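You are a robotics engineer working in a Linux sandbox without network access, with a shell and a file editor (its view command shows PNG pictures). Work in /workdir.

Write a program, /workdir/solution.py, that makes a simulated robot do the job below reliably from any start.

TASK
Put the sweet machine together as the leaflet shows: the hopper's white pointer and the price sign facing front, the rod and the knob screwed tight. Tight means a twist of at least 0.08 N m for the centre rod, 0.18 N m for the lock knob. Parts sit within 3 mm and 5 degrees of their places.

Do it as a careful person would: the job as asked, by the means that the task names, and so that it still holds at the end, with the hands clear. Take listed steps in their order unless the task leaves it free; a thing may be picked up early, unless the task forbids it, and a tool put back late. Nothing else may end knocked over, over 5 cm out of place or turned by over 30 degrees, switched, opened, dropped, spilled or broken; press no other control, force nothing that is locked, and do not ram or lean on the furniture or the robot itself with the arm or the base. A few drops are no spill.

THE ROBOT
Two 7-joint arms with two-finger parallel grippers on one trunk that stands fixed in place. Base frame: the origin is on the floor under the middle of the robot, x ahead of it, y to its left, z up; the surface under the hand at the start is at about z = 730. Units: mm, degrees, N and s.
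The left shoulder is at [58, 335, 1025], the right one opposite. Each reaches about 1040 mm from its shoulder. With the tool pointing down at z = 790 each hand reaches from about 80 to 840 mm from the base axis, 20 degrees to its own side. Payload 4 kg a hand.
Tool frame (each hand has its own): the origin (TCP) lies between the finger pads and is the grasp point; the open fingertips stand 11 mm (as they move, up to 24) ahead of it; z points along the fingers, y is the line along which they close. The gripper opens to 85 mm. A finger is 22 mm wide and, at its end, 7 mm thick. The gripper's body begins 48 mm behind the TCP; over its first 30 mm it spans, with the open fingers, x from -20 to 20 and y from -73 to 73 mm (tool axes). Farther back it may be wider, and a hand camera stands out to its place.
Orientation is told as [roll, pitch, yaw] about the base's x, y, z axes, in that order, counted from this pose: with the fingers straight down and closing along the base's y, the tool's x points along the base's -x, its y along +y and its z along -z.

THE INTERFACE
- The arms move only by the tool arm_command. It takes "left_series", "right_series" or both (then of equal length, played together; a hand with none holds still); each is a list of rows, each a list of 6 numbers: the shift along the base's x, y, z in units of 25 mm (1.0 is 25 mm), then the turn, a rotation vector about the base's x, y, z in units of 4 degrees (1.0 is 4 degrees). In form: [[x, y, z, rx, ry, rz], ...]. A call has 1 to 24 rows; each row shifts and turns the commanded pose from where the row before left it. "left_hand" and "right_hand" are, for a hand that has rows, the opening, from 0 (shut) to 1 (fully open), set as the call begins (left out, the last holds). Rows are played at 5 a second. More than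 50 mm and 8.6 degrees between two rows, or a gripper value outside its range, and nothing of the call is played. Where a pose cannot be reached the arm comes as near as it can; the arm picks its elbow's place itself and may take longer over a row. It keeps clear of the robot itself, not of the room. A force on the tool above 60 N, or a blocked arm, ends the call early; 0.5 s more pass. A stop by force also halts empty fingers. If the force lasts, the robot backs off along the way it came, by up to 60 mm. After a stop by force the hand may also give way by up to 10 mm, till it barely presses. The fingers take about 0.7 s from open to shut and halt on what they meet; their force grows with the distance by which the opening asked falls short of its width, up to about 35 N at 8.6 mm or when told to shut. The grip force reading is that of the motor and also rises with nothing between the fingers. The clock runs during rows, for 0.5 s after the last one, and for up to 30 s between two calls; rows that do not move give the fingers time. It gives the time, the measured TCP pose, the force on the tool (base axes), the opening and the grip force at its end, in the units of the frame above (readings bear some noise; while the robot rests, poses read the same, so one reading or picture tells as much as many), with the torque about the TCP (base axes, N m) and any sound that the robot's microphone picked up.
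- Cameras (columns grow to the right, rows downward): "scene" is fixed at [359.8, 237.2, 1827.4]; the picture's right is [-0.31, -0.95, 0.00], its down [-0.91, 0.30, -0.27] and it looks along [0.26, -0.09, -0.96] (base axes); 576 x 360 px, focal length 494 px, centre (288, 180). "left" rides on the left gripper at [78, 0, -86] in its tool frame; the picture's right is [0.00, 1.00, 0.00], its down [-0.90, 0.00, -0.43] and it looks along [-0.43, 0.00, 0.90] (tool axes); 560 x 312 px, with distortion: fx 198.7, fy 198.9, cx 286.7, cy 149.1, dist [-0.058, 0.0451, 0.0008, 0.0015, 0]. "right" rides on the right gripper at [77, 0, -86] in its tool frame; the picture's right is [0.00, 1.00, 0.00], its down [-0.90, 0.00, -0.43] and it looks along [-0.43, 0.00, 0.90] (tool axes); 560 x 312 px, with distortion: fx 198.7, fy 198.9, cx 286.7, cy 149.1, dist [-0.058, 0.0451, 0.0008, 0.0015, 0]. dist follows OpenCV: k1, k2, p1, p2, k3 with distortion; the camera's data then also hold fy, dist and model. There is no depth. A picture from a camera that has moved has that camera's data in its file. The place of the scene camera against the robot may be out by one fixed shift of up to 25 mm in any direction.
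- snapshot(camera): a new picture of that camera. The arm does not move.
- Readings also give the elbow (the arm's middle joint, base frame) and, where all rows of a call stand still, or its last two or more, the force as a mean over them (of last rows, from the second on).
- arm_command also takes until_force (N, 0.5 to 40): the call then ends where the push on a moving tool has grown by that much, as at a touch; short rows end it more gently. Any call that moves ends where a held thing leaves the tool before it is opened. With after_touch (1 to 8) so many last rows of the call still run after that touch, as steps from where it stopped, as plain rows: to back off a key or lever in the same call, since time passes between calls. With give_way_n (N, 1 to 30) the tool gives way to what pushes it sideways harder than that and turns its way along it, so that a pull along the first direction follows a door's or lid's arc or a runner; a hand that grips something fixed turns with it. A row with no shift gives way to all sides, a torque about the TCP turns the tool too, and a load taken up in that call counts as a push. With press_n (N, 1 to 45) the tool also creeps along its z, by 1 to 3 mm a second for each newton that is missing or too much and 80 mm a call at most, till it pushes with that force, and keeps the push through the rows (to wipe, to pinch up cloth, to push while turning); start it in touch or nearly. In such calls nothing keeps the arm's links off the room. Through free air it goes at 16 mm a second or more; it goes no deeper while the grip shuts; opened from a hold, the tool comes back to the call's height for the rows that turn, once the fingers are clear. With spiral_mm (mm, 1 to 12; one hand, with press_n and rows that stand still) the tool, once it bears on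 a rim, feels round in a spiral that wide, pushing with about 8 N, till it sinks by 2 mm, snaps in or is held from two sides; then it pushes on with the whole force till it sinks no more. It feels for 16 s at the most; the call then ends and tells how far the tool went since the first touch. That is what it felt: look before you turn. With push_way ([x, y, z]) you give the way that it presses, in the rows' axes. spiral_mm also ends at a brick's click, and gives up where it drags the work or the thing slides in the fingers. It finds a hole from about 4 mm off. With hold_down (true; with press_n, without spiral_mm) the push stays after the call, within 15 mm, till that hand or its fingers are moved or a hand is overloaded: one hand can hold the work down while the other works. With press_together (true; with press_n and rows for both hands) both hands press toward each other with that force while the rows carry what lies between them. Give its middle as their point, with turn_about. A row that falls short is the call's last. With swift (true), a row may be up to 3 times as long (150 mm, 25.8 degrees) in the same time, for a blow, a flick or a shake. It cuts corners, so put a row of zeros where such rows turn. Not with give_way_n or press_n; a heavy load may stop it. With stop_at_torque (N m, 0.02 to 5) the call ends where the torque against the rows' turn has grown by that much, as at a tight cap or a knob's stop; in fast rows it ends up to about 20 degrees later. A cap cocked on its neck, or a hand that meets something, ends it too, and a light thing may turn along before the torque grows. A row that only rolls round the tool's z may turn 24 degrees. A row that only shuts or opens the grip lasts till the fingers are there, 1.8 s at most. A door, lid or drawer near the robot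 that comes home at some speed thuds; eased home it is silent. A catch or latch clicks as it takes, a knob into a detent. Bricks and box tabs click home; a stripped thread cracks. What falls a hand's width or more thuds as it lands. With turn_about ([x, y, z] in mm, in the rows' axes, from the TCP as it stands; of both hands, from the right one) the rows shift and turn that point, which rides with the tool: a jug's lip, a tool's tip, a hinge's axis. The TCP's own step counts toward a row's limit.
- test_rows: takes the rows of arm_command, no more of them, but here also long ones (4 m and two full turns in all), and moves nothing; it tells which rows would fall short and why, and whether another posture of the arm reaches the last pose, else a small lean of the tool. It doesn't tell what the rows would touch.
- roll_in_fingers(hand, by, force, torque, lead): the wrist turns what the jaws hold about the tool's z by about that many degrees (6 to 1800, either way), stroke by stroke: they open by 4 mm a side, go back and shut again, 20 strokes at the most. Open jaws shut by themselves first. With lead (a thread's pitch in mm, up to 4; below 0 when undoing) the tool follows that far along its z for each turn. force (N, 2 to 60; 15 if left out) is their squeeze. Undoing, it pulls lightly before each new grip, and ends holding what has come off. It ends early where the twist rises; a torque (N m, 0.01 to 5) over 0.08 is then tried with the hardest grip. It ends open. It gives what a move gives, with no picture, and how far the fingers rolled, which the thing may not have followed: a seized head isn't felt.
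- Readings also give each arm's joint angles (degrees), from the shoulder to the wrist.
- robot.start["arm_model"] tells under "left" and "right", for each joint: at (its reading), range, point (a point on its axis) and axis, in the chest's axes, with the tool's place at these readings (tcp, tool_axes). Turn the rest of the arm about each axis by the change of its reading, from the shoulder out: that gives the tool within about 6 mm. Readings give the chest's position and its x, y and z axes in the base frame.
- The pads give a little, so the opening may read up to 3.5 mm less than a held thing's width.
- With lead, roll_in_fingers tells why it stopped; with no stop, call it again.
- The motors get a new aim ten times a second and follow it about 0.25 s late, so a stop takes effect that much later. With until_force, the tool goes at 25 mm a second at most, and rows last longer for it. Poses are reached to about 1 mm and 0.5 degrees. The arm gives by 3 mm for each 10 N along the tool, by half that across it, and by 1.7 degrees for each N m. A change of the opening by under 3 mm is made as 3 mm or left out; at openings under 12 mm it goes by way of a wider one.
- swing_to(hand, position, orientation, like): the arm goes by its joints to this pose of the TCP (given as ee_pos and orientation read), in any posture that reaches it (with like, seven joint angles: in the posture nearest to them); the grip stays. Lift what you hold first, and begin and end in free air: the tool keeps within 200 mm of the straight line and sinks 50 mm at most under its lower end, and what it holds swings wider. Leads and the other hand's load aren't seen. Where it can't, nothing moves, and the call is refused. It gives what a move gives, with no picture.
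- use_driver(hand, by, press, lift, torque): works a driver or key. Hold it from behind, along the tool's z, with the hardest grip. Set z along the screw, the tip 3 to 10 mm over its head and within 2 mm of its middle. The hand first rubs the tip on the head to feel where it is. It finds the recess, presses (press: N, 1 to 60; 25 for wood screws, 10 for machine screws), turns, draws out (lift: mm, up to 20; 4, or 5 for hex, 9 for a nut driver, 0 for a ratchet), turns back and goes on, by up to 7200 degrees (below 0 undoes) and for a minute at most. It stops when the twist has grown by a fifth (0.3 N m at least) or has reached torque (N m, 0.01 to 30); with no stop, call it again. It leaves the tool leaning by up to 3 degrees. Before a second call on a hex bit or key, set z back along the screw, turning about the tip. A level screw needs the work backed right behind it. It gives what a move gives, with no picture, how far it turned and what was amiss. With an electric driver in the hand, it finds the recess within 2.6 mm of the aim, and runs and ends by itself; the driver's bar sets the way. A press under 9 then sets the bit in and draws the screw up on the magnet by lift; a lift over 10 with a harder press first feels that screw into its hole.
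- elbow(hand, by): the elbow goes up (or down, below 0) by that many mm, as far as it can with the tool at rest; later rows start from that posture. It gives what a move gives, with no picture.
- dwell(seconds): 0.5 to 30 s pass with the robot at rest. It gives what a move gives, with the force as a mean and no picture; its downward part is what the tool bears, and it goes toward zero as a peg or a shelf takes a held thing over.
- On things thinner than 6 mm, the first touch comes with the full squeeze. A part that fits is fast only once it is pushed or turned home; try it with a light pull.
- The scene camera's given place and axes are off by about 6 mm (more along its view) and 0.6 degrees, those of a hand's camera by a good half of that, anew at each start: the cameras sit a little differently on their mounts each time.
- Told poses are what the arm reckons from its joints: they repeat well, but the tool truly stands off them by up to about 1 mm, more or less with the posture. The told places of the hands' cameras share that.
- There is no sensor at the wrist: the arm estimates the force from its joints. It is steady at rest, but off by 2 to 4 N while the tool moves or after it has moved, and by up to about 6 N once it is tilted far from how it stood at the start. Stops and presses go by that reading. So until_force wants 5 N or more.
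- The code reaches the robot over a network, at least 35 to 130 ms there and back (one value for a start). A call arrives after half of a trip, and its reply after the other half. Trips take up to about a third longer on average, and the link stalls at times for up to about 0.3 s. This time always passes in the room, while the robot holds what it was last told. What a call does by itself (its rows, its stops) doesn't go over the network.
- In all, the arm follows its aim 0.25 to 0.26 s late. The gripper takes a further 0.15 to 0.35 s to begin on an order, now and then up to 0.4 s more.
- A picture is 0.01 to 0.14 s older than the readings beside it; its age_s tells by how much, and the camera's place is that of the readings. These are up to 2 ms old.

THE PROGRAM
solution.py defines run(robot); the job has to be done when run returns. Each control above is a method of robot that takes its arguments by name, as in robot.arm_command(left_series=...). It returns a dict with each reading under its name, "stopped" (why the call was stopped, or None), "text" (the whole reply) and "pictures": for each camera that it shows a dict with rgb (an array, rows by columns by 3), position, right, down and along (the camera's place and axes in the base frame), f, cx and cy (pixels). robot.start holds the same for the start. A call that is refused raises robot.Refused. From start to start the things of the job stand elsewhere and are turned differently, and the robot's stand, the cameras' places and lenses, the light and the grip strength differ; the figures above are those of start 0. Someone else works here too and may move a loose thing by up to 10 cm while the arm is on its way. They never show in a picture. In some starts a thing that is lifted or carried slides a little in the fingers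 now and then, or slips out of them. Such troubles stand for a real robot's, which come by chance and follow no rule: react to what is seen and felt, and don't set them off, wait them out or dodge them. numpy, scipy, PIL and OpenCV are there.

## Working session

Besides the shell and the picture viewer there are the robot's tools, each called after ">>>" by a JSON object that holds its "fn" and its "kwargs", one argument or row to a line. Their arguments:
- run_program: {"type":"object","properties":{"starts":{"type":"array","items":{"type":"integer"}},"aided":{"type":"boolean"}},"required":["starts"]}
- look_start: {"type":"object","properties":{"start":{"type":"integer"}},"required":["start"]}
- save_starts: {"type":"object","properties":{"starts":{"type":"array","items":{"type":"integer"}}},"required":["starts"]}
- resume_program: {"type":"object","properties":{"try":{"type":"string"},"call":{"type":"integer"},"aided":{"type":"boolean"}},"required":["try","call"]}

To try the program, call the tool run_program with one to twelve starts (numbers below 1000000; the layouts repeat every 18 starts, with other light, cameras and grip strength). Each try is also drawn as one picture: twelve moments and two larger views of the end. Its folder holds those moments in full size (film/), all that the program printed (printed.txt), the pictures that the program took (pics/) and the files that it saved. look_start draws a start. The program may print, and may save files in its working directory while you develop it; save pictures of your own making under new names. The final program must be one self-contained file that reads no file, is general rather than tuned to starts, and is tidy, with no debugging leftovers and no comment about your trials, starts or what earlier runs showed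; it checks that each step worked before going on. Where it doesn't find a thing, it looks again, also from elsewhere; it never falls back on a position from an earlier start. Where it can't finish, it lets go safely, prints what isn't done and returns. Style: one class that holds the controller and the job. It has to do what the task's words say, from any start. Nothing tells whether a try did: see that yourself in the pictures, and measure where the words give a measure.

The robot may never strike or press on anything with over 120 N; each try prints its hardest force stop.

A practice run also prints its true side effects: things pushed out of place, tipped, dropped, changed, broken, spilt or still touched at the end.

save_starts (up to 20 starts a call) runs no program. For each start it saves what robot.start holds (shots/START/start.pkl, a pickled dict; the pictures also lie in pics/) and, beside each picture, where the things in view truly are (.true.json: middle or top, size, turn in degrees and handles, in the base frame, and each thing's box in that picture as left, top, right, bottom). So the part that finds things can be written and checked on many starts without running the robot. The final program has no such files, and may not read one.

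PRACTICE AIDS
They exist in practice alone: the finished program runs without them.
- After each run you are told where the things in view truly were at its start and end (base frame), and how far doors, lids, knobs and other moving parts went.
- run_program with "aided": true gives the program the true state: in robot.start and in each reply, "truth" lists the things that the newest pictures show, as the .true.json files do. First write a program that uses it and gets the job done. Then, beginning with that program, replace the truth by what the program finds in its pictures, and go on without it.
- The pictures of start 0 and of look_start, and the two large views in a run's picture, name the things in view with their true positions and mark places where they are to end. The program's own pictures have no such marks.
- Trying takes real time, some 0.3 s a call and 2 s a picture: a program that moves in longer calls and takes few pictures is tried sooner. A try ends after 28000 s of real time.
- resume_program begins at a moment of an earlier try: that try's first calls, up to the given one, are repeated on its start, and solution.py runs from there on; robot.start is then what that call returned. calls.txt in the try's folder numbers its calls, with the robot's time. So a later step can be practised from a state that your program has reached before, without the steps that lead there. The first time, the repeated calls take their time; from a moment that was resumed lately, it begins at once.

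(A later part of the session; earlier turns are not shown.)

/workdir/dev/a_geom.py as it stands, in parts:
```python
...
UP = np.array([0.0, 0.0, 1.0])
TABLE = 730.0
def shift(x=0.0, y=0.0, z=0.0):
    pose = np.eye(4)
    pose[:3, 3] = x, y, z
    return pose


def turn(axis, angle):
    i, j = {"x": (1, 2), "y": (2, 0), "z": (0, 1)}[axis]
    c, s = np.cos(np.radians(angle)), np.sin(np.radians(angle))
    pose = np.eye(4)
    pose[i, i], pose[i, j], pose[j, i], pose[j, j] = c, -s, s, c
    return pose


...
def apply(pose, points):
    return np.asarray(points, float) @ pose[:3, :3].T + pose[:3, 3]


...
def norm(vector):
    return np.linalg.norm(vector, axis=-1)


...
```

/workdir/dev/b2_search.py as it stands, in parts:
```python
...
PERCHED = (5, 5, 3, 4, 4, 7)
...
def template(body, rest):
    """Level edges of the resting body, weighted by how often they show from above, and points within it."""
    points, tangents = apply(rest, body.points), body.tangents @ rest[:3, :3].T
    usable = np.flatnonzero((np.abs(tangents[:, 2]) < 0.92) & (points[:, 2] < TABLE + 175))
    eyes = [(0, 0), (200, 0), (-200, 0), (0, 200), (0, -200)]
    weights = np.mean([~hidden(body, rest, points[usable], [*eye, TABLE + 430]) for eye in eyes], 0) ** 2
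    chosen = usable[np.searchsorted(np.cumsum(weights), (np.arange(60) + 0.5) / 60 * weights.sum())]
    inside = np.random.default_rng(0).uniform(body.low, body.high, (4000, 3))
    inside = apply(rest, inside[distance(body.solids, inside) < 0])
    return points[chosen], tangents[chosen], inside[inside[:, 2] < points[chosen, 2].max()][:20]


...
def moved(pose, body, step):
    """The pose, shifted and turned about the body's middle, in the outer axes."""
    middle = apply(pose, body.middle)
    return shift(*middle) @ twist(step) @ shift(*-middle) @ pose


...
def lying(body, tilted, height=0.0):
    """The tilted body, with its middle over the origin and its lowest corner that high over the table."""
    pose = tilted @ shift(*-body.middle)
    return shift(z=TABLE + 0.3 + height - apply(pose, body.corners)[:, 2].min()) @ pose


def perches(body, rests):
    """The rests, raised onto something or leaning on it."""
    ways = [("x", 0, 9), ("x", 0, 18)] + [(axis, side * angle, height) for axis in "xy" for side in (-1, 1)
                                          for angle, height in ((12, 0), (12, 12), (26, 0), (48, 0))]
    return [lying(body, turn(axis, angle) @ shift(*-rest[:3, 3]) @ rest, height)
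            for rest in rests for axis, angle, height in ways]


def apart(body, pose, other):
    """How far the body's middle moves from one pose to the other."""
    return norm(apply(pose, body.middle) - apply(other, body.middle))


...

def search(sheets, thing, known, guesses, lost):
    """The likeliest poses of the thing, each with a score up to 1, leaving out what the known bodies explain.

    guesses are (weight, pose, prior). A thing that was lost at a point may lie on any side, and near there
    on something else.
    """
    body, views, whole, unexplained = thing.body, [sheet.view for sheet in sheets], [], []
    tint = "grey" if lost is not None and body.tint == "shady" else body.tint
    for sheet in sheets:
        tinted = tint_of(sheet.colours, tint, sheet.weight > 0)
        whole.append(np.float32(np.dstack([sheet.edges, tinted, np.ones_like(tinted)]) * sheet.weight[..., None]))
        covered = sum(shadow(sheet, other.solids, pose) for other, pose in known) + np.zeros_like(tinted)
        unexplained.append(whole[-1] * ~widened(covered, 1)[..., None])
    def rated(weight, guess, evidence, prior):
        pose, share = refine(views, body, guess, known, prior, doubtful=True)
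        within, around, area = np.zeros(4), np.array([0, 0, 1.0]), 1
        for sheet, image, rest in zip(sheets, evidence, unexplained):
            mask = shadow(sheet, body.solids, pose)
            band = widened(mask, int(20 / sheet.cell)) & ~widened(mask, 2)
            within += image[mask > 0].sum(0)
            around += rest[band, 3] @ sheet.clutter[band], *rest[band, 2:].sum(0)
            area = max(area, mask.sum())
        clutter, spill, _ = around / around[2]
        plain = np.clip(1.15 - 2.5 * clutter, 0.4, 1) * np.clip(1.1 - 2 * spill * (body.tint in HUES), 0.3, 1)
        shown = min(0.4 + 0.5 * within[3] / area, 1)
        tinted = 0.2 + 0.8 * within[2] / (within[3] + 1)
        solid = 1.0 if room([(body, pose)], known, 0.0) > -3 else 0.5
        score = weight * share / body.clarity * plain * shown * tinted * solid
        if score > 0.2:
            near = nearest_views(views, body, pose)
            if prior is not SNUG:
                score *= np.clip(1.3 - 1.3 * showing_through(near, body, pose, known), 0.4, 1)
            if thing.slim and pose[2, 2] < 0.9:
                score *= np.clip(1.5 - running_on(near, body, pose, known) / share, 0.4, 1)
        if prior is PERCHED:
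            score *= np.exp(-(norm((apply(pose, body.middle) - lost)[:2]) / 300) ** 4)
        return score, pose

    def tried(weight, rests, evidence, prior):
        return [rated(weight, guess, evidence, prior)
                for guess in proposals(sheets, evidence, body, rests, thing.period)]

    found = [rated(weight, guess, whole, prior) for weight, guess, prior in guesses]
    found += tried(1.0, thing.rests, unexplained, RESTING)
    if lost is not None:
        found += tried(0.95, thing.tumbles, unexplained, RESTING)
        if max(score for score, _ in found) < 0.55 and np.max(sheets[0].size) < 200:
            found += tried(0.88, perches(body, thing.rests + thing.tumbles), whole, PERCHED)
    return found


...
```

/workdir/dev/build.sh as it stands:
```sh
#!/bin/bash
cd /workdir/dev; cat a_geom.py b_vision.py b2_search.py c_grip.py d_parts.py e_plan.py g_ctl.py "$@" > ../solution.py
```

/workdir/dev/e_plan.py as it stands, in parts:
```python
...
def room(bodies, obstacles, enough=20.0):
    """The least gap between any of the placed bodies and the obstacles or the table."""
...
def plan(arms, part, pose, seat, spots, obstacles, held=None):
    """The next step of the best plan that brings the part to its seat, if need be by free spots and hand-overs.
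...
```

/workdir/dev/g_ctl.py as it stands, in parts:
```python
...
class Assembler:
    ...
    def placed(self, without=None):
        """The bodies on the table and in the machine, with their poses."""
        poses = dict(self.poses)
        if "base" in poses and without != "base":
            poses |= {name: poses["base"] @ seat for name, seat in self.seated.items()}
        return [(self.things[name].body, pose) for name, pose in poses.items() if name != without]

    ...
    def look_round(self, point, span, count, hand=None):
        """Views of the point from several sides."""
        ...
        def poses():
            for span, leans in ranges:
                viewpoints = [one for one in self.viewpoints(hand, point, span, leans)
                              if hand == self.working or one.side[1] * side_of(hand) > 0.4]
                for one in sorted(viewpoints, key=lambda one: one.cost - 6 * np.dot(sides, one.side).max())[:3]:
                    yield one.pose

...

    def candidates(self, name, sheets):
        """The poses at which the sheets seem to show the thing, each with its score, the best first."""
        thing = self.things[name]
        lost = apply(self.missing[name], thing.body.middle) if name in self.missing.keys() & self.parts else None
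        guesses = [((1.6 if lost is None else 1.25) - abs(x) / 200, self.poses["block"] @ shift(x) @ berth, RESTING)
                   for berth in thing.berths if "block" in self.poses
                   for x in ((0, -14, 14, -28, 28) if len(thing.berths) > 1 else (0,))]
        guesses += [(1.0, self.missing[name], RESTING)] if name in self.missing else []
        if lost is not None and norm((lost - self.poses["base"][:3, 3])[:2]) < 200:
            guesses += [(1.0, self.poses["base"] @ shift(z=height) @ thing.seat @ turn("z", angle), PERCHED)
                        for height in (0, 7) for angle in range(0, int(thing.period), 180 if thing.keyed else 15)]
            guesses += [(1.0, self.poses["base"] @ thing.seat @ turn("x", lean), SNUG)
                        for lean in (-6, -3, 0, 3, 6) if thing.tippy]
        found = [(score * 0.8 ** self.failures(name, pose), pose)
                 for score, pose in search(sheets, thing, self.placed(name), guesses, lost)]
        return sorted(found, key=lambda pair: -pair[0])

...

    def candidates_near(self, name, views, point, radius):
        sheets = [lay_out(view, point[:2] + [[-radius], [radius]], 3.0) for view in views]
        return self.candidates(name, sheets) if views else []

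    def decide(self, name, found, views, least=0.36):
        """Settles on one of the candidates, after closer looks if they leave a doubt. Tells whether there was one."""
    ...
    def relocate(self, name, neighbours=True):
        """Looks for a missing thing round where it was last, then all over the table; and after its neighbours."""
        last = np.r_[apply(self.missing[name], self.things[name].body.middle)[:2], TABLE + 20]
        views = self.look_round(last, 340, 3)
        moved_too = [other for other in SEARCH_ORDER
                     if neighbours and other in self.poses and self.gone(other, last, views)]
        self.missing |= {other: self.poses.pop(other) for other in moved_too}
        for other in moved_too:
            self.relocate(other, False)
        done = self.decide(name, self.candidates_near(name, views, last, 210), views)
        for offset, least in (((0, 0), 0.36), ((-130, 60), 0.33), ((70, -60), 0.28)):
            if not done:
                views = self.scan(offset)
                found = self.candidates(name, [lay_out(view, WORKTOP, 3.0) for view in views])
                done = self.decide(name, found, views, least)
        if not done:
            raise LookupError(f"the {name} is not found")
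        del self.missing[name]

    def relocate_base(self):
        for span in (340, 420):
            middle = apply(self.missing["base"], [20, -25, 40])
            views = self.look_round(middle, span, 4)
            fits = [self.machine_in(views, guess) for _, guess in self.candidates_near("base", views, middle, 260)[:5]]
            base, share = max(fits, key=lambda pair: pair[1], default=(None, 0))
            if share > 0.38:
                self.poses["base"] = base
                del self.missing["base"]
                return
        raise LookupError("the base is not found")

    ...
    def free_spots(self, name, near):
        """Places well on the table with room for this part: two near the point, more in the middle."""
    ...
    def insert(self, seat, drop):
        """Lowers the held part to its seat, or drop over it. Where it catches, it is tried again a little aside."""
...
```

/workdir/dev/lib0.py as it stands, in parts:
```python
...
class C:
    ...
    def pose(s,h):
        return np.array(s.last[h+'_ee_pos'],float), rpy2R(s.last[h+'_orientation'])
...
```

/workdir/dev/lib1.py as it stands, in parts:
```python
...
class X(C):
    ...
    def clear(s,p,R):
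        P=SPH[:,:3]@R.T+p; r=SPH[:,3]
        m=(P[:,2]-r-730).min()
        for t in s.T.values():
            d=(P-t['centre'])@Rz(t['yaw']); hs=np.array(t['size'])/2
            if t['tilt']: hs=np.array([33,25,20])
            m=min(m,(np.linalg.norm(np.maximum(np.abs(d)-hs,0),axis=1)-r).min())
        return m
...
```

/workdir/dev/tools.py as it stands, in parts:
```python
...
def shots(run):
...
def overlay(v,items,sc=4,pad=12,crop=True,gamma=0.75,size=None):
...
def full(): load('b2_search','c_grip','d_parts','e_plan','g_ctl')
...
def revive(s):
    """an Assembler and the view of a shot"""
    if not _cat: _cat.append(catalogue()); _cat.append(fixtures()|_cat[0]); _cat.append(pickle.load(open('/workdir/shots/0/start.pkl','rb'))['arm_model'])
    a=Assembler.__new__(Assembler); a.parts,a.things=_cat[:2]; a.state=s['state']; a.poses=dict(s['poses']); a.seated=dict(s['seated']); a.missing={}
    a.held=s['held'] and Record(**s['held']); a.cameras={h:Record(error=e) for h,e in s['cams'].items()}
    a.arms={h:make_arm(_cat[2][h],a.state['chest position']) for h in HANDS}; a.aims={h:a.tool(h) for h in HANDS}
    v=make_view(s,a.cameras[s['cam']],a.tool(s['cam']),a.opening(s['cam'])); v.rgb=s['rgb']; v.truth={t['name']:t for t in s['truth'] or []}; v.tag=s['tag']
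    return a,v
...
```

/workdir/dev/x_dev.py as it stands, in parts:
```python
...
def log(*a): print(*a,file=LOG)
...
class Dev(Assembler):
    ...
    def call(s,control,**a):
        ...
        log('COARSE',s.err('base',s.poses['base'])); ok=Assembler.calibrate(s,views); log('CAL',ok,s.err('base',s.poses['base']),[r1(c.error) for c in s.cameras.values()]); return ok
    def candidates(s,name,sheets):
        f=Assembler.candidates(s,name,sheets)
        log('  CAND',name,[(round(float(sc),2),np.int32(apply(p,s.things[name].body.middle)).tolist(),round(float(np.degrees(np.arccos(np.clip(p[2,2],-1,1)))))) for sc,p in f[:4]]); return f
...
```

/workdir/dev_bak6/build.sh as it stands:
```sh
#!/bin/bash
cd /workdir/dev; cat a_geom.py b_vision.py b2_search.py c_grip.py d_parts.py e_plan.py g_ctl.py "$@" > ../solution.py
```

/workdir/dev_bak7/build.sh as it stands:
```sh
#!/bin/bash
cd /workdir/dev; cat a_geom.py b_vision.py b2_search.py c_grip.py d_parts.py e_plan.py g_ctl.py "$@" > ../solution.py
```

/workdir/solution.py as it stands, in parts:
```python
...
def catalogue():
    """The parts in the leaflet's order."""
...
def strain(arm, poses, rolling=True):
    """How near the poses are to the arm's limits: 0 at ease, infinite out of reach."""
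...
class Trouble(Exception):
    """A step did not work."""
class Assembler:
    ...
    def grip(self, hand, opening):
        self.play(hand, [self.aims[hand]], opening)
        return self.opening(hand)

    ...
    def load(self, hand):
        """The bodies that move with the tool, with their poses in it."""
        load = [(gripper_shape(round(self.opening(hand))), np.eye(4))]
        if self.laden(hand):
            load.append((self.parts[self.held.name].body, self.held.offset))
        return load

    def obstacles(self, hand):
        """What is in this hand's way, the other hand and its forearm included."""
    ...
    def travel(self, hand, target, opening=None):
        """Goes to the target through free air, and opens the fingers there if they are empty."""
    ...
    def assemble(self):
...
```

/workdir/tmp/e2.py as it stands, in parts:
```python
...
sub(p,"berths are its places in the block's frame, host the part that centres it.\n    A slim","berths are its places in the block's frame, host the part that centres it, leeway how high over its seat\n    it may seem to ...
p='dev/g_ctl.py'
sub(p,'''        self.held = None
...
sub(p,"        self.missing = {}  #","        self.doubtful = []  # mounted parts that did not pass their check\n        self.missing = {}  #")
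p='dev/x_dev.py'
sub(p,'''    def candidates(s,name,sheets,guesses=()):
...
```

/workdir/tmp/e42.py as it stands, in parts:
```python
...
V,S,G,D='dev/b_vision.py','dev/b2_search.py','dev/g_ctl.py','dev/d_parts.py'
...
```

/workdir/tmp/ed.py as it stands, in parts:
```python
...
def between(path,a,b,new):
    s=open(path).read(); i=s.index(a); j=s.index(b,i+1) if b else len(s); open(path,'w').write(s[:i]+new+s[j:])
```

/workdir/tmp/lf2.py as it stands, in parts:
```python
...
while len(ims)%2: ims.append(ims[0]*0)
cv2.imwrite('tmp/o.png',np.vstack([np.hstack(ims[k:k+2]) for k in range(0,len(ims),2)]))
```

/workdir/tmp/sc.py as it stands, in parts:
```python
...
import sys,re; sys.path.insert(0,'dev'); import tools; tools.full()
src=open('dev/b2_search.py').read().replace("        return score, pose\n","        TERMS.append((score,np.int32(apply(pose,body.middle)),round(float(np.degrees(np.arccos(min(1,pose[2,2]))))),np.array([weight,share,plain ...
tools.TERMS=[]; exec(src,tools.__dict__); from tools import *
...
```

```bash
cd /workdir && export OMP_NUM_THREADS=1 && cat > tmp/e50.py <<'E'
import sys; sys.path.insert(0,'tmp'); from ed import *
B='dev/b2_search.py'; G='dev/g_ctl.py'
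sub(B,"(points[:, 2] < TABLE + 175))","(points[:, 2] < points[:, 2].min() + 175))")
between(B,"def perches(","def apart(",'''def perches(thing, ways):
    """The thing on each of its sides, raised onto something or leaning on it; ways are (tilt, height)."""
    found = []
    for rest, (tilt, height) in itertools.product(thing.rests + thing.tumbles, ways):
        sides = 1 if tilt == 0 or thing.period <= 120 and abs(rest[2, 2]) > 0.99 else 4
        found += [lying(thing.body, turn("x", tilt) @ turn("z", 90 * side) @ shift(*-rest[:3, 3]) @ rest, height)
                  for side in range(sides)]
    return found


''')
sub(B,'HUES = ','''LEANING = [(0, 9), (0, 18), (12, 0), (12, 12), (26, 0), (48, 0)]
HUES = ''')
sub(B,'''def search(sheets, thing, known, guesses, lost):''','''def search(sheets, thing, known, guesses, lost, ways):''')
sub(B,'''and near there
    on something else.''','''and near there
    it may be perched in one of the ways.''')
sub(B,'''        if max(score for score, _ in found) < 0.55 and np.max(sheets[0].size) < 200:
            found += tried(0.88, perches(body, thing.rests + thing.tumbles), whole, PERCHED)''','''        if max(score for score, _ in found) < 0.55:
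            found += tried(0.88, perches(thing, ways), whole, PERCHED)''')
sub(B,"solid = 1.0 if room([(body, pose)], known, 0.0) > -3 else 0.5","solid = 1.0 if -3 < room([(body, pose)], known) < 20 else 0.5")
sub(G,'''    def candidates(self, name, sheets):''','''    def candidates(self, name, sheets, ways=()):''')
sub(G,'''        if lost is not None and norm((lost - self.poses["base"][:3, 3])[:2]) < 200:
''','''        guesses += [(0.88, self.poses[name], PERCHED)] if lost is not None and name in self.poses else []
        if lost is not None and norm((lost - self.poses["base"][:3, 3])[:2]) < 200:
''')
sub(G,"self.placed(name), guesses, lost)]","self.placed(name), guesses, lost, ways)]")
sub(G,'''    def candidates_near(self, name, views, point, radius):''','''    def candidates_near(self, name, views, point, radius, ways=LEANING):''')
sub(G,"return self.candidates(name, sheets) if views else []","return self.candidates(name, sheets, ways) if views else []")
sub(G,'''        done = self.decide(name, self.candidates_near(name, views, last, 210), views)
''','''        done = self.decide(name, self.candidates_near(name, views, last, 210), views)
        if not done and name in self.parts and norm((last - self.poses["base"][:3, 3])[:2]) < 200:
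            done = self.find_on_machine(name)
''')
sub(G,'''    def relocate_base(self):''','''    def find_on_machine(self, name):
        """Looks for a part that fell onto the machine and hangs or leans there. Tells whether it does."""
        level = max(self.parts[name].seat[2, 3], 95)
        top = apply(self.poses["base"], level * UP)
        views = self.look_round(top, 260, 4)
        ways = list(itertools.product((0, 12, 26, 40, 54), level + np.arange(-36, 28, 9)))
        return self.decide(name, self.candidates_near(name, views, top, 100 + level, ways), views)

    def relocate_base(self):''')
sub('dev/x_dev.py','''def candidates(s,name,sheets):
        f=Assembler.candidates(s,name,sheets)''','''def candidates(s,name,*a):
        f=Assembler.candidates(s,name,*a)''')
E
python tmp/e50.py && cat > tmp/hg.py <<'E'
"""hung search: hg.py RUN name ids"""
import sys,re,time; sys.path.insert(0,'dev'); import tools; tools.full()
src=open('dev/b2_search.py').read().replace("        return score, pose\n","        TERMS.append((score,np.int32(apply(pose,body.middle)),round(float(np.degrees(np.arccos(min(1,pose[2,2]))))),np.array([weight,share,plain,shown,tinted,solid,room([(body,pose)],known)])))\n        return score, pose\n")
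tools.TERMS=[]; exec(src,tools.__dict__); from tools import *
run,name=sys.argv[1:3]; S=shots(run)
for ids in eval(sys.argv[3]):
    a=revive(S[ids[-1]])[0]; a.ghosts=[]; V=[revive(S[i])[1] for i in ids]; a.poses.pop(name,None)
    a.missing[name]=a.poses['base']@shift(z=60)@a.parts[name].seat; TERMS.clear()
    level=max(a.parts[name].seat[2,3],95); t=time.time()
    f=a.candidates_near(name,V,apply(a.poses['base'],level*UP),100+level,list(itertools.product((0,12,26,40,54),level+np.arange(-36,28,9))))
    print(ids,round(time.time()-t),[(v.truth[name]['centre'],v.truth[name]['tilt']) for v in V if name in v.truth][:1]); [print('  ',round(t[0],2),*t[1:]) for t in sorted(TERMS,key=lambda t:-t[0])[:4]]
    cv2.imwrite('tmp/o.png',np.hstack([cv2.resize(overlay(v,[(a.parts[name].body,f[0][1],a.placed(name))],size=380),(380,380)) for v in V[:3]]))
    t=time.time(); a.table=cv2.convexHull(np.float32([[350,-400],[350,400],[750,400],[750,-400]]))
    st=plan(a.arms,a.parts[name],f[0][1],a.poses['base']@a.parts[name].seat,a.free_spots(name,f[0][1][:2,3]),a.placed(name))
    print('  plan',st and (st.hand,st.grasp.width,(f[0][1]@st.approach)[:3,2:].T.tolist()),round(time.time()-t))
E
python tmp/hg.py 033_start55 "small ring" "[(128,129,130)]"
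```

```text
(128, 129, 130) 10 [([592.0, -101.0, 939.0], 33)]
   0.39 [592 -98 938] 29 [ 0.88  0.63  1.    1.    0.88  1.   -1.77]
   0.36 [591 -98 937] 28 [ 0.88  0.59  1.    1.    0.86  1.   -2.58]
   0.33 [ 591 -102  942] 39 [ 0.88  0.54  1.    1.    0.87  1.   -0.33]
   0.2 [592 -97 936] 40 [ 0.88  0.44  0.85  1.    0.78  1.   -2.88]
  plan ('right', 7.1999999999999975, [[0.09140724355886776, 0.4051035339539633, -0.9096899705960156], [611.966209255671, -79.23786352862908, 977.1406081075396]]) 2
```

View /workdir/tmp/o.png

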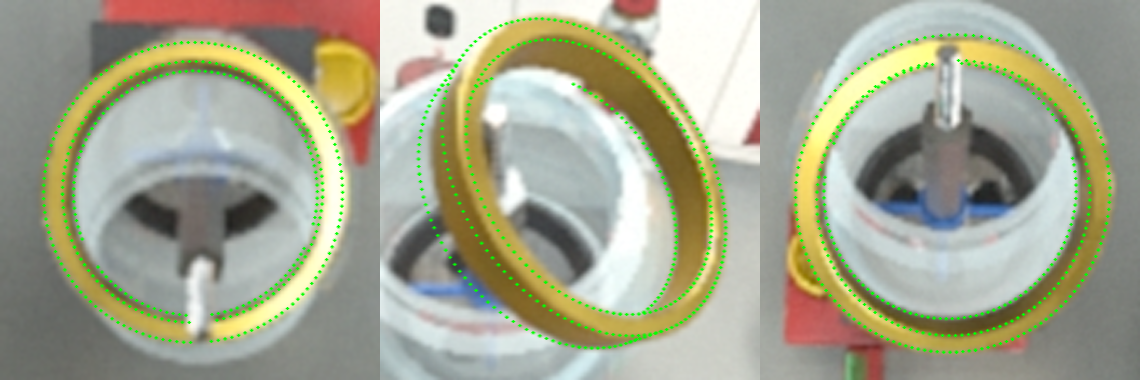

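```bash
cd /workdir && export OMP_NUM_THREADS=1 && cat > tmp/e51.py <<'E'
import sys; sys.path.insert(0,'tmp'); from ed import *
B='dev/b2_search.py'; G='dev/g_ctl.py'
sub(B,'''        if max(score for score, _ in found) < 0.55:
            found += tried(0.88, perches(thing, ways), whole, PERCHED)
''','''        if ways and max(score for score, _ in found) < 0.55:
            perched = tried(0.88, perches(thing, ways), whole, PERCHED)
            for step in np.random.default_rng(0).normal(size=(16, 6)) * (3, 3, 3, 5, 5, 4):
                _, best = max(perched, key=lambda pair: pair[0])
                perched.append(rated(0.88, moved(best, body, step), whole, PERCHED))
            found += perched
''')
E
python tmp/e51.py; python tmp/hg.py 033_start55 "small ring" "[(128,129,130)]"; sed -n '/^def fit(/,/^$/p' dev/b_vision.py | head -5;  sed -n '/^def fit(/,$p' dev/b_vision.py | tail -n +5 | head -50
```

```text
(128, 129, 130) 15 [([592.0, -101.0, 939.0], 33)]
   0.49 [ 592 -100  939] 33 [ 0.88  0.73  1.    1.    0.91  1.   -0.3 ]
   0.49 [ 592 -100  939] 33 [ 0.88  0.73  1.    1.    0.9   1.   -0.21]
   0.48 [ 591 -100  939] 33 [ 0.88  0.72  1.    1.    0.91  1.   -0.25]
   0.48 [ 592 -100  939] 33 [ 0.88  0.72  1.    1.    0.9   1.   -0.44]
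  plan ('right', 7.1999999999999975, [[0.15179677122821067, 0.3907315054853285, -0.9079023245183694], [615.8586356990679, -85.48769675615685, 978.6391394063763]]) 3
def fit(sightings, place, prior, spreads, doubtful=False):
    """Moves bodies, and cameras if wanted, till their edges meet those in the views.

    prior is how far each x is expected to lie from 0. Gives x and the share of the edges met, which with
    doubtful is marked down where few edges are in sight.
    """
    prior = np.asarray(prior, float)
    x, shown = np.zeros(len(prior)), None
    for number, spread in enumerate(spreads):
        poses = place(x)
        if number % 3 == 0:
            shown = [visible_edges(view, body, pose, blockers)
                     for (view, body, blockers), pose in zip(sightings, poses)]
        used = [i for i, (points, _) in enumerate(shown) if len(points)]
        if not used:
            return x, 0.0
        found = []
        for i in used:
            pixels, normals, steps, contrast, length = edge_profiles(
                *sightings[i][:2], poses[i], *shown[i], np.ceil(2.5 * spread))
            offsets, trust = nearest_edges(steps, contrast, spread)
            found.append((pixels, normals, offsets, trust, length, trust * length * 40 / (trust @ length + 40)))
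        pixels, normals, offsets, trust, length, weights = (np.concatenate(column) for column in zip(*found))
        slopes = []
        for nudge in np.eye(len(x)) * 0.02:
            moved = place(x + nudge)
            there = np.vstack([project(sightings[i][0], apply(moved[i], shown[i][0])) for i in used])
            slopes.append(((there - pixels) * normals).sum(1) / 0.02)
        weighted = np.array(slopes) * weights
        normal = weighted @ np.transpose(slopes) + np.diag(prior ** -2)
        x = x + np.linalg.solve(normal, weighted @ offsets - x / prior ** 2) * (1.4 if spread > 1 else 1.1)
    place(x)
    few = 0.04 * len(sightings[0][1].points)
    return x, float(trust @ length / (length.sum() + few * doubtful))
```

```bash
cd /workdir && cat > dev/x_hang.py <<'E'


NAMES=list(catalogue())
SETS={0:(NAMES[:6],NAMES[:6]),1:(NAMES[5:10],NAMES[6:10]),2:(['hopper','large ring']+NAMES[9:],NAMES[10:])}
class Dropper(Dev):
    def __init__(s,robot):
        Dev.__init__(s,robot); n=s.start_no=int(os.getcwd().split('start')[-1]); s.rng=np.random.default_rng(n); s.dropped=set(); s.broken=False
        s.todo,s.which=SETS[n//1000%10]; s.count=0
    def insert(s,*a):
        name=s.held.name
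        if name in s.dropped or name not in s.which: return Dev.insert(s,*a)
        s.dropped.add(name); h=s.held.hand; rng=s.rng
        for _ in range(200):
            up=rng.uniform(5,25); far=rng.uniform(12,40); az=rng.uniform(0,360)
            t=shift(*(turn('z',az)[:2,0]*far),up)@s.aims[h]
            if strain(s.arms[h],t)<3 and room([(b,t@o) for b,o in s.load(h)],s.obstacles(h),12)>=12: break
        else: return Dev.insert(s,*a)
        s.travel(h,t); s.rest(h); log('INJECT',name,round(up),round(far))
        w=s.held.width; s.grip(h,w+15); s.call('dwell',seconds=1); s.grip(h,max(w-14,0))
        raise Trouble('DROP')
    def get_clear(s,**k):
        s.count+=1; Dev.get_clear(s,**k)
        if s.count>5 and not k: raise LookupError('too many troubles')
    def scan(s,offset=(0,0)):
        if s.table is not None and any(offset): raise LookupError('no more scans')
        return Dev.scan(s,offset)
    def mount(s,name):
        if name not in s.todo or s.broken: return
        s.count=0
        try: Dev.mount(s,name)
        except LookupError as e:
            print('FAILED',name,e); log('FAILED',name,s.T.get(name)); s.broken=name not in('catch dish','price sign'); s.get_clear(keep=False); s.missing.pop(name,None)
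    def recheck(s,name): pass
def run(robot):
    np.set_printoptions(suppress=True); cv2.setNumThreads(1)
    d=Dropper(robot); d.assemble(); print('pecks',{k[:7]:v for k,v in d.pecks.items() if v>2},'pics',d.npic,'cpu',round(time.process_time()))
E
dev/build.sh x_dev.py x_hang.py; python -c "import ast;ast.parse(open('solution.py').read())"
```

```text
(no output)
```

>>> {"fn": "run_program", "kwargs": {
  "starts": [20001,21002,22003,20008,21009,22010],
  "aided": true
}}

```text
start 20001: the program ran to its end; ended at 1859 s after 960 calls; force stops 0; side effects: sm hopper was dropped, not set down; sm chute was dropped, not set down; sm coin plate was dropped, not set down; picture: runs/034_start20001/film.png
truly, at the start (base frame, mm): sweet machine base middle [703.0, -71.0, 805.0], turned -94.0 degrees; coin box middle [652.0, -246.0, 770.0], turned 20.0 degrees; catch dish middle [512.0, 37.0, 737.0], turned -11.0 degrees; chute plate middle [532.0, -231.0, 739.0], turned 168.0 degrees; coin plate middle [549.0, -449.0, 739.0], turned 141.0 degrees; price sign middle [678.0, -357.0, 768.0], turned -92.0 degrees; hopper middle [711.0, 422.0, 750.0], turned 105.0 degrees; dosing wheel middle [945.0, -298.0, 741.0], turned 12.0 degrees; stirrer middle [636.0, 81.0, 738.0], turned 1.0 degrees; large ring middle [566.0, 427.0, 738.0], turned -8.0 degrees; globe middle [758.0, 167.0, 777.0], turned -89.0 degrees; small ring middle [571.0, 261.0, 737.0], turned 145.0 degrees; domed lid middle [755.0, -238.0, 743.0], turned -91.0 degrees; centre rod middle [731.0, -359.0, 789.0], turned -92.0 degrees; lock knob middle [562.0, -148.0, 740.0], turned 12.0 degrees; parts block middle [658.0, -356.0, 743.0], turned -92.0 degrees
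truly, at the end (base frame, mm): sweet machine base middle [703.0, -71.0, 805.0], turned -94.0 degrees; coin box middle [756.0, -45.0, 782.0], turned -94.0 degrees; catch dish middle [654.0, -38.0, 749.0], turned -114.0 degrees; chute plate middle [677.0, -40.0, 761.0], turned -94.0 degrees; coin plate middle [682.0, -40.0, 801.0], turned -94.0 degrees; price sign middle [674.0, -126.0, 769.0], turned -93.0 degrees; hopper middle [722.0, -42.0, 839.0], turned -94.0 degrees; dosing wheel middle [945.0, -298.0, 741.0], turned 12.0 degrees; stirrer middle [656.0, 137.0, 738.0], turned -13.0 degrees; large ring middle [566.0, 427.0, 738.0], turned -8.0 degrees; globe middle [758.0, 167.0, 777.0], turned -89.0 degrees; small ring middle [571.0, 261.0, 737.0], turned 145.0 degrees; domed lid middle [755.0, -238.0, 743.0], turned -91.0 degrees; centre rod middle [730.0, -359.0, 789.0], turned -92.0 degrees; lock knob middle [562.0, -148.0, 740.0], turned 12.0 degrees; parts block middle [658.0, -356.0, 743.0], turned -92.0 degrees
catch dish: DROP; trying again
  found catch dish 609 -35 746 err [-0.7, 0.4, -8.9] dyaw -0 tilt 180/26
coin box: DROP; trying again
  found coin box 794 -147 743 err [-1.0, -0.4, 0.2] dyaw 1 tilt 128/125
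coin box: the fingers meet something; trying again
  found coin box 794 -147 743 err [-1.0, -0.7, 0.3] dyaw 1 tilt 128/125
chute plate: DROP; trying again
  found chute plate 543 -74 743 err [-0.1, -0.9, 0.2] dyaw 1 tilt 90/90
price sign: DROP; trying again
  found price sign 690 -219 736 err [-1.0, -0.4, -3.9] dyaw -1 tilt 90/90
coin plate: the fingers miss it; trying again
  found coin plate 553 -455 739 err [-1.5, 0.4, -0.8] dyaw 0 tilt 126/126
coin plate: it slipped from the fingers; trying again
  found coin plate 546 -233 738 err [-0.6, -1.0, 0.9] dyaw 0 tilt 90/90
coin plate: DROP; trying again
  found stirrer 656 137 738 err [0.0, 0.3, -0.3] dyaw -0 tilt 0/0
  found coin plate 610 62 739 err [0.4, -0.1, -0.8] dyaw 180 tilt 54/126
coin plate: it is the other way round; trying again
hopper: DROP; trying again
  found hopper 540 -15 750 err [0.8, 0.1, 0.5] dyaw -0 tilt 0/0
The sweet machine is together.
pecks {'hopper': 3} pics 168 cpu 276

start 21002: the program ran to its end; ended at 991 s after 537 calls; force stops 0; side effects: none; picture: runs/034_start21002/film.png
truly, at the start (base frame, mm): sweet machine base middle [577.0, -129.0, 805.0], turned 180.0 degrees; coin box middle [529.0, -511.0, 770.0], turned -13.0 degrees; catch dish middle [499.0, -296.0, 737.0], turned 22.0 degrees; chute plate middle [394.0, -517.0, 739.0], turned 105.0 degrees; coin plate middle [665.0, -449.0, 739.0], turned -8.0 degrees; price sign middle [529.0, -412.0, 768.0], turned -89.0 degrees; hopper middle [704.0, 264.0, 750.0], turned -33.0 degrees; dosing wheel middle [828.0, -450.0, 741.0], turned 173.0 degrees; stirrer middle [433.0, -54.0, 738.0], turned 5.0 degrees; large ring middle [502.0, 300.0, 738.0], turned 45.0 degrees; globe middle [637.0, 76.0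, 777.0], turned 88.0 degrees; small ring middle [454.0, 151.0, 737.0], turned -31.0 degrees; domed lid middle [597.0, -311.0, 743.0], turned 90.0 degrees; centre rod middle [582.0, -412.0, 789.0], turned -89.0 degrees; lock knob middle [453.0, -181.0, 740.0], turned -171.0 degrees; parts block middle [509.0, -413.0, 743.0], turned -89.0 degrees
truly, at the end (base frame, mm): sweet machine base middle [577.0, -129.0, 805.0], turned 180.0 degrees; coin box middle [529.0, -511.0, 770.0], turned -13.0 degrees; catch dish middle [499.0, -296.0, 737.0], turned 22.0 degrees; chute plate middle [394.0, -517.0, 739.0], turned 105.0 degrees; coin plate middle [665.0, -449.0, 739.0], turned -8.0 degrees; price sign middle [529.0, -412.0, 768.0], turned -89.0 degrees; hopper middle [606.0, -147.0, 839.0], turned 180.0 degrees; dosing wheel middle [587.0, -161.0, 871.0], turned 5.0 degrees; stirrer middle [433.0, -54.0, 738.0], turned 5.0 degrees; large ring middle [502.0, 300.0, 738.0], turned 45.0 degrees; globe middle [637.0, 76.0, 777.0], turned 88.0 degrees; small ring middle [454.0, 151.0, 737.0], turned -31.0 degrees; domed lid middle [597.0, -311.0, 743.0], turned 90.0 degrees; centre rod middle [582.0, -412.0, 789.0], turned -89.0 degrees; lock knob middle [453.0, -181.0, 740.0], turned -171.0 degrees; parts block middle [509.0, -413.0, 743.0], turned -89.0 degrees
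dosing wheel: it slipped from the fingers; trying again
  found dosing wheel 801 -384 741 err [-0.3, 0.5, 0.2] dyaw -48 tilt 180/180
dosing wheel: DROP; trying again
  found dosing wheel 588 -162 871 err [-0.2, 0.3, -11.2] dyaw 41 tilt 178/0
dosing wheel: the fingers miss it; trying again
dosing wheel: the fingers miss it; trying again
  found dosing wheel 588 -161 871 err [-0.4, 0.5, -10.9] dyaw 47 tilt 176/0
dosing wheel: the fingers miss it; trying again
dosing wheel: the fingers miss it; trying again
FAILED dosing wheel too many troubles
The sweet machine is together.
pecks {'hopper': 7} pics 93 cpu 140

start 22003: the program ran to its end; ended at 1954 s after 763 calls; force stops 0; side effects: none; picture: runs/034_start22003/film.png
truly, at the start (base frame, mm): sweet machine base middle [573.0, -150.0, 805.0], turned -96.0 degrees; coin box middle [516.0, -355.0, 770.0], turned -4.0 degrees; catch dish middle [410.0, -291.0, 737.0], turned 176.0 degrees; chute plate middle [388.0, -580.0, 739.0], turned 45.0 degrees; coin plate middle [488.0, -582.0, 739.0], turned -55.0 degrees; price sign middle [499.0, -459.0, 768.0], turned -96.0 degrees; hopper middle [592.0, 295.0, 750.0], turned -127.0 degrees; dosing wheel middle [645.0, -515.0, 741.0], turned 156.0 degrees; stirrer middle [409.0, -22.0, 738.0], turned -130.0 degrees; large ring middle [431.0, 372.0, 738.0], turned -126.0 degrees; globe middle [609.0, 28.0, 777.0], turned -83.0 degrees; small ring middle [430.0, 134.0, 737.0], turned -74.0 degrees; domed lid middle [683.0, -346.0, 743.0], turned -72.0 degrees; centre rod middle [552.0, -465.0, 789.0], turned -96.0 degrees; lock knob middle [364.0, -114.0, 740.0], turned -136.0 degrees; parts block middle [479.0, -457.0, 743.0], turned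 -96.0 degrees
truly, at the end (base frame, mm): sweet machine base middle [573.0, -150.0, 805.0], turned -96.0 degrees; coin box middle [516.0, -355.0, 770.0], turned -4.0 degrees; catch dish middle [410.0, -291.0, 737.0], turned 176.0 degrees; chute plate middle [388.0, -580.0, 739.0], turned 45.0 degrees; coin plate middle [488.0, -582.0, 739.0], turned -55.0 degrees; price sign middle [499.0, -458.0, 768.0], turned -96.0 degrees; hopper middle [594.0, -121.0, 839.0], turned -96.0 degrees; dosing wheel middle [645.0, -515.0, 741.0], turned 156.0 degrees; stirrer middle [409.0, -22.0, 738.0], turned -130.0 degrees; large ring middle [600.0, -120.0, 839.0], turned 16.0 degrees; globe middle [604.0, -134.0, 924.0], turned -145.0 degrees; small ring middle [430.0, 134.0, 737.0], turned -74.0 degrees; domed lid middle [683.0, -346.0, 743.0], turned -72.0 degrees; centre rod middle [601.0, -122.0, 923.0], turned -114.0 degrees; lock knob middle [364.0, -114.0, 740.0], turned -136.0 degrees; red tape gun middle [511.0, 569.0, 759.0], turned 10.0 degrees
truly, parts that move: delivery box right bottom flap turns from 90 (shut) to 0 (open) degrees: -0 at the start, -0 to -0 on the way, -0 at the end
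globe: it is not where it was; trying again
  found globe 632 75 777 err [0.5, -0.9, 0.6] dyaw 0 tilt 0/0
globe: DROP; trying again
  found globe 604 -134 924 err [-217.5, 525.5, -137.6] dyaw 0 tilt 118/50
globe: the fingers miss it; trying again
  found globe 604 -134 924 err [-338.2, 476.7, -145.3] dyaw 0 tilt 102/50
globe: the fingers meet something; trying again
  found globe 604 -134 924 err [-498.3, 518.5, -137.9] dyaw -0 tilt 119/50
globe: it is not where it was; trying again
  found globe 604 -134 924 err [-378.7, 464.3, -132.3] dyaw 0 tilt 113/50
globe: it is not where it was; trying again
FAILED globe too many troubles
The sweet machine is together.
pecks {} pics 133 cpu 717

start 20008: the program ran to its end; ended at 684 s after 345 calls; force stops 0; side effects: none; picture: runs/034_start20008/film.png
truly, at the start (base frame, mm): sweet machine base middle [666.0, 25.0, 805.0], turned -95.0 degrees; coin box middle [655.0, -439.0, 770.0], turned -180.0 degrees; catch dish middle [497.0, -57.0, 737.0], turned 108.0 degrees; chute plate middle [599.0, -180.0, 739.0], turned 101.0 degrees; coin plate middle [500.0, -152.0, 739.0], turned 19.0 degrees; price sign middle [549.0, -303.0, 768.0], turned -83.0 degrees; hopper middle [678.0, 346.0, 750.0], turned -73.0 degrees; dosing wheel middle [750.0, -348.0, 741.0], turned -22.0 degrees; stirrer middle [477.0, 89.0, 738.0], turned -84.0 degrees; large ring middle [609.0, 537.0, 738.0], turned -13.0 degrees; globe middle [680.0, 206.0, 777.0], turned -91.0 degrees; small ring middle [531.0, 372.0, 737.0], turned -67.0 degrees; domed lid middle [830.0, -160.0, 743.0], turned -90.0 degrees; centre rod middle [602.0, -297.0, 789.0], turned -83.0 degrees; lock knob middle [512.0, 8.0, 740.0], turned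 -91.0 degrees; parts block middle [530.0, -306.0, 743.0], turned -83.0 degrees
truly, at the end (base frame, mm): sweet machine base middle [666.0, 25.0, 805.0], turned -95.0 degrees; coin box middle [779.0, 83.0, 759.0], turned -1.0 degrees; catch dish middle [620.0, 60.0, 749.0], turned -114.0 degrees; chute plate middle [599.0, -180.0, 739.0], turned 101.0 degrees; coin plate middle [500.0, -152.0, 739.0], turned 19.0 degrees; price sign middle [549.0, -303.0, 768.0], turned -83.0 degrees; hopper middle [678.0, 346.0, 750.0], turned -73.0 degrees; dosing wheel middle [750.0, -348.0, 741.0], turned -22.0 degrees; stirrer middle [477.0, 89.0, 738.0], turned -84.0 degrees; large ring middle [609.0, 537.0, 738.0], turned -13.0 degrees; globe middle [680.0, 206.0, 777.0], turned -91.0 degrees; small ring middle [531.0, 372.0, 737.0], turned -67.0 degrees; domed lid middle [830.0, -160.0, 743.0], turned -90.0 degrees; centre rod middle [602.0, -297.0, 789.0], turned -83.0 degrees; lock knob middle [512.0, 8.0, 740.0], turned -91.0 degrees; clothes peg middle [550.0, -680.0, 728.0], turned -70.0 degrees
catch dish: it is not where it was; trying again
  found catch dish 450 3 737 err [-0.5, 0.3, 0.1] dyaw -0 tilt 0/0
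catch dish: DROP; trying again
  found catch dish 572 63 746 err [-0.5, 1.7, -8.8] dyaw -0 tilt 180/25
coin box: DROP; trying again
  found coin box 779 83 759 err [-0.7, -0.5, -0.1] dyaw 0 tilt 90/90
coin box: there is no way to go on with it; trying again
  found coin box 779 83 759 err [-0.5, -0.2, -0.1] dyaw -0 tilt 90/90
coin box: there is no way to go on with it; trying again
  found coin box 779 83 759 err [-0.7, 0.1, -0.1] dyaw -179 tilt 90/90
coin box: there is no way to go on with it; trying again
  found coin box 779 83 759 err [-0.3, -0.3, -0.0] dyaw -1 tilt 90/90
coin box: there is no way to go on with it; trying again
  found coin box 779 83 759 err [-0.7, 1.0, -0.1] dyaw -180 tilt 90/90
coin box: there is no way to go on with it; trying again
FAILED coin box too many troubles
The sweet machine is together.
pecks {} pics 78 cpu 119

start 21009: the program ran to its end; ended at 913 s after 480 calls; force stops 0; side effects: none; picture: runs/034_start21009/film.png
truly, at the start (base frame, mm): sweet machine base middle [703.0, -71.0, 805.0], turned -94.0 degrees; coin box middle [652.0, -246.0, 770.0], turned 20.0 degrees; catch dish middle [512.0, 37.0, 737.0], turned -11.0 degrees; chute plate middle [532.0, -231.0, 739.0], turned 168.0 degrees; coin plate middle [549.0, -449.0, 739.0], turned 141.0 degrees; price sign middle [678.0, -357.0, 768.0], turned -92.0 degrees; hopper middle [712.0, 421.0, 750.0], turned 105.0 degrees; dosing wheel middle [945.0, -298.0, 741.0], turned 12.0 degrees; stirrer middle [636.0, 81.0, 738.0], turned 1.0 degrees; large ring middle [566.0, 427.0, 738.0], turned -8.0 degrees; globe middle [758.0, 167.0, 777.0], turned -89.0 degrees; small ring middle [571.0, 261.0, 737.0], turned 145.0 degrees; domed lid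 middle [755.0, -239.0, 743.0], turned -91.0 degrees; centre rod middle [731.0, -359.0, 789.0], turned -92.0 degrees; lock knob middle [562.0, -148.0, 740.0], turned 12.0 degrees; parts block middle [658.0, -356.0, 743.0], turned -92.0 degrees
truly, at the end (base frame, mm): sweet machine base middle [703.0, -72.0, 805.0], turned -94.0 degrees; coin box middle [652.0, -246.0, 770.0], turned 20.0 degrees; catch dish middle [512.0, 37.0, 737.0], turned -11.0 degrees; chute plate middle [532.0, -231.0, 739.0], turned 168.0 degrees; coin plate middle [549.0, -449.0, 739.0], turned 141.0 degrees; price sign middle [678.0, -357.0, 768.0], turned -92.0 degrees; hopper middle [722.0, -42.0, 839.0], turned -93.0 degrees; dosing wheel middle [730.0, -43.0, 842.0], turned -50.0 degrees; stirrer middle [709.0, 94.0, 738.0], turned -6.0 degrees; large ring middle [566.0, 427.0, 738.0], turned -8.0 degrees; globe middle [758.0, 167.0, 777.0], turned -89.0 degrees; small ring middle [571.0, 261.0, 737.0], turned 145.0 degrees; domed lid middle [755.0, -239.0, 743.0], turned -91.0 degrees; centre rod middle [731.0, -359.0, 789.0], turned -92.0 degrees; lock knob middle [562.0, -148.0, 740.0], turned 12.0 degrees; parts block middle [658.0, -356.0, 743.0], turned -92.0 degrees
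dosing wheel: DROP; trying again
  found dosing wheel 945 -298 741 err [-412.9, 253.6, 0.2] dyaw -44 tilt 180/0
stirrer: DROP; trying again
  found stirrer 699 95 738 err [1.7, -0.7, -0.2] dyaw -0 tilt 180/180
stirrer: the fingers miss it; trying again
  found stirrer 699 95 738 err [13.6, -0.3, -0.3] dyaw 0 tilt 180/180
stirrer: there is no way to go on with it; trying again
  found stirrer 699 95 738 err [13.5, -0.2, -0.1] dyaw 0 tilt 180/180
stirrer: there is no way to go on with it; trying again
  found stirrer 699 95 738 err [12.3, -0.6, -0.1] dyaw 1 tilt 0/180
stirrer: the fingers miss it; trying again
  found stirrer 709 94 738 err [1.5, -0.3, 8.0] dyaw 1 tilt 4/180
stirrer: the fingers miss it; trying again
FAILED stirrer too many troubles
The sweet machine is together.
pecks {'hopper': 6} pics 87 cpu 112

start 22010: the program ran to its end; ended at 1996 s after 1066 calls; force stops 0; side effects: none; picture: runs/034_start22010/film.png
truly, at the start (base frame, mm): sweet machine base middle [577.0, -129.0, 805.0], turned 180.0 degrees; coin box middle [529.0, -511.0, 770.0], turned -13.0 degrees; catch dish middle [499.0, -296.0, 737.0], turned 22.0 degrees; chute plate middle [394.0, -517.0, 739.0], turned 105.0 degrees; coin plate middle [665.0, -449.0, 739.0], turned -8.0 degrees; price sign middle [529.0, -412.0, 768.0], turned -89.0 degrees; hopper middle [704.0, 264.0, 750.0], turned -33.0 degrees; dosing wheel middle [828.0, -450.0, 741.0], turned 173.0 degrees; stirrer middle [433.0, -54.0, 738.0], turned 5.0 degrees; large ring middle [502.0, 300.0, 738.0], turned 45.0 degrees; globe middle [637.0, 76.0, 777.0], turned 88.0 degrees; small ring middle [454.0, 151.0, 737.0], turned -31.0 degrees; domed lid middle [597.0, -311.0, 743.0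], turned 90.0 degrees; centre rod middle [582.0, -412.0, 789.0], turned -89.0 degrees; lock knob middle [453.0, -181.0, 740.0], turned -171.0 degrees; parts block middle [509.0, -413.0, 743.0], turned -89.0 degrees
truly, at the end (base frame, mm): sweet machine base middle [577.0, -129.0, 805.0], turned 180.0 degrees; coin box middle [529.0, -511.0, 770.0], turned -13.0 degrees; catch dish middle [499.0, -296.0, 737.0], turned 22.0 degrees; chute plate middle [394.0, -517.0, 739.0], turned 105.0 degrees; coin plate middle [665.0, -449.0, 739.0], turned -8.0 degrees; price sign middle [529.0, -412.0, 768.0], turned -89.0 degrees; hopper middle [607.0, -147.0, 839.0], turned 179.0 degrees; dosing wheel middle [828.0, -450.0, 741.0], turned 173.0 degrees; stirrer middle [433.0, -54.0, 738.0], turned 5.0 degrees; large ring middle [606.0, -154.0, 839.0], turned 60.0 degrees; globe middle [605.0, -155.0, 894.0], turned 21.0 degrees; small ring middle [604.0, -154.0, 937.0], turned 5.0 degrees; domed lid middle [606.0, -154.0, 951.0], turned 153.0 degrees; centre rod middle [607.0, -154.0, 923.0], turned -164.0 degrees; lock knob middle [607.0, -154.0, 975.0], turned -55.0 degrees; parts block middle [509.0, -413.0, 743.0], turned -89.0 degrees
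globe: DROP; trying again
  found globe 612 -160 901 err [23.3, 9.2, -104.9] dyaw 0 tilt 120/8
globe: it is not where it was; trying again
  found globe 607 -153 894 err [0.3, -0.1, 0.8] dyaw -0 tilt 0/0
small ring: it is not where it was; trying again
  found small ring 497 107 737 err [0.6, 1.1, -0.1] dyaw 0 tilt 0/0
small ring: DROP; trying again
  found small ring 631 -162 940 err [0.3, -0.1, -0.7] dyaw -0 tilt 34/34
domed lid: DROP; trying again
  found domed lid 588 -158 972 err [0.6, 0.6, -0.6] dyaw -0 tilt 34/35
lock knob: DROP; trying again
  found lock knob 537 -318 740 err [1.0, 0.2, -0.3] dyaw 0 tilt 0/0
The sweet machine is together.
pecks {'hopper': 9, 'globe': 3, 'small r': 4} pics 136 cpu 328
```

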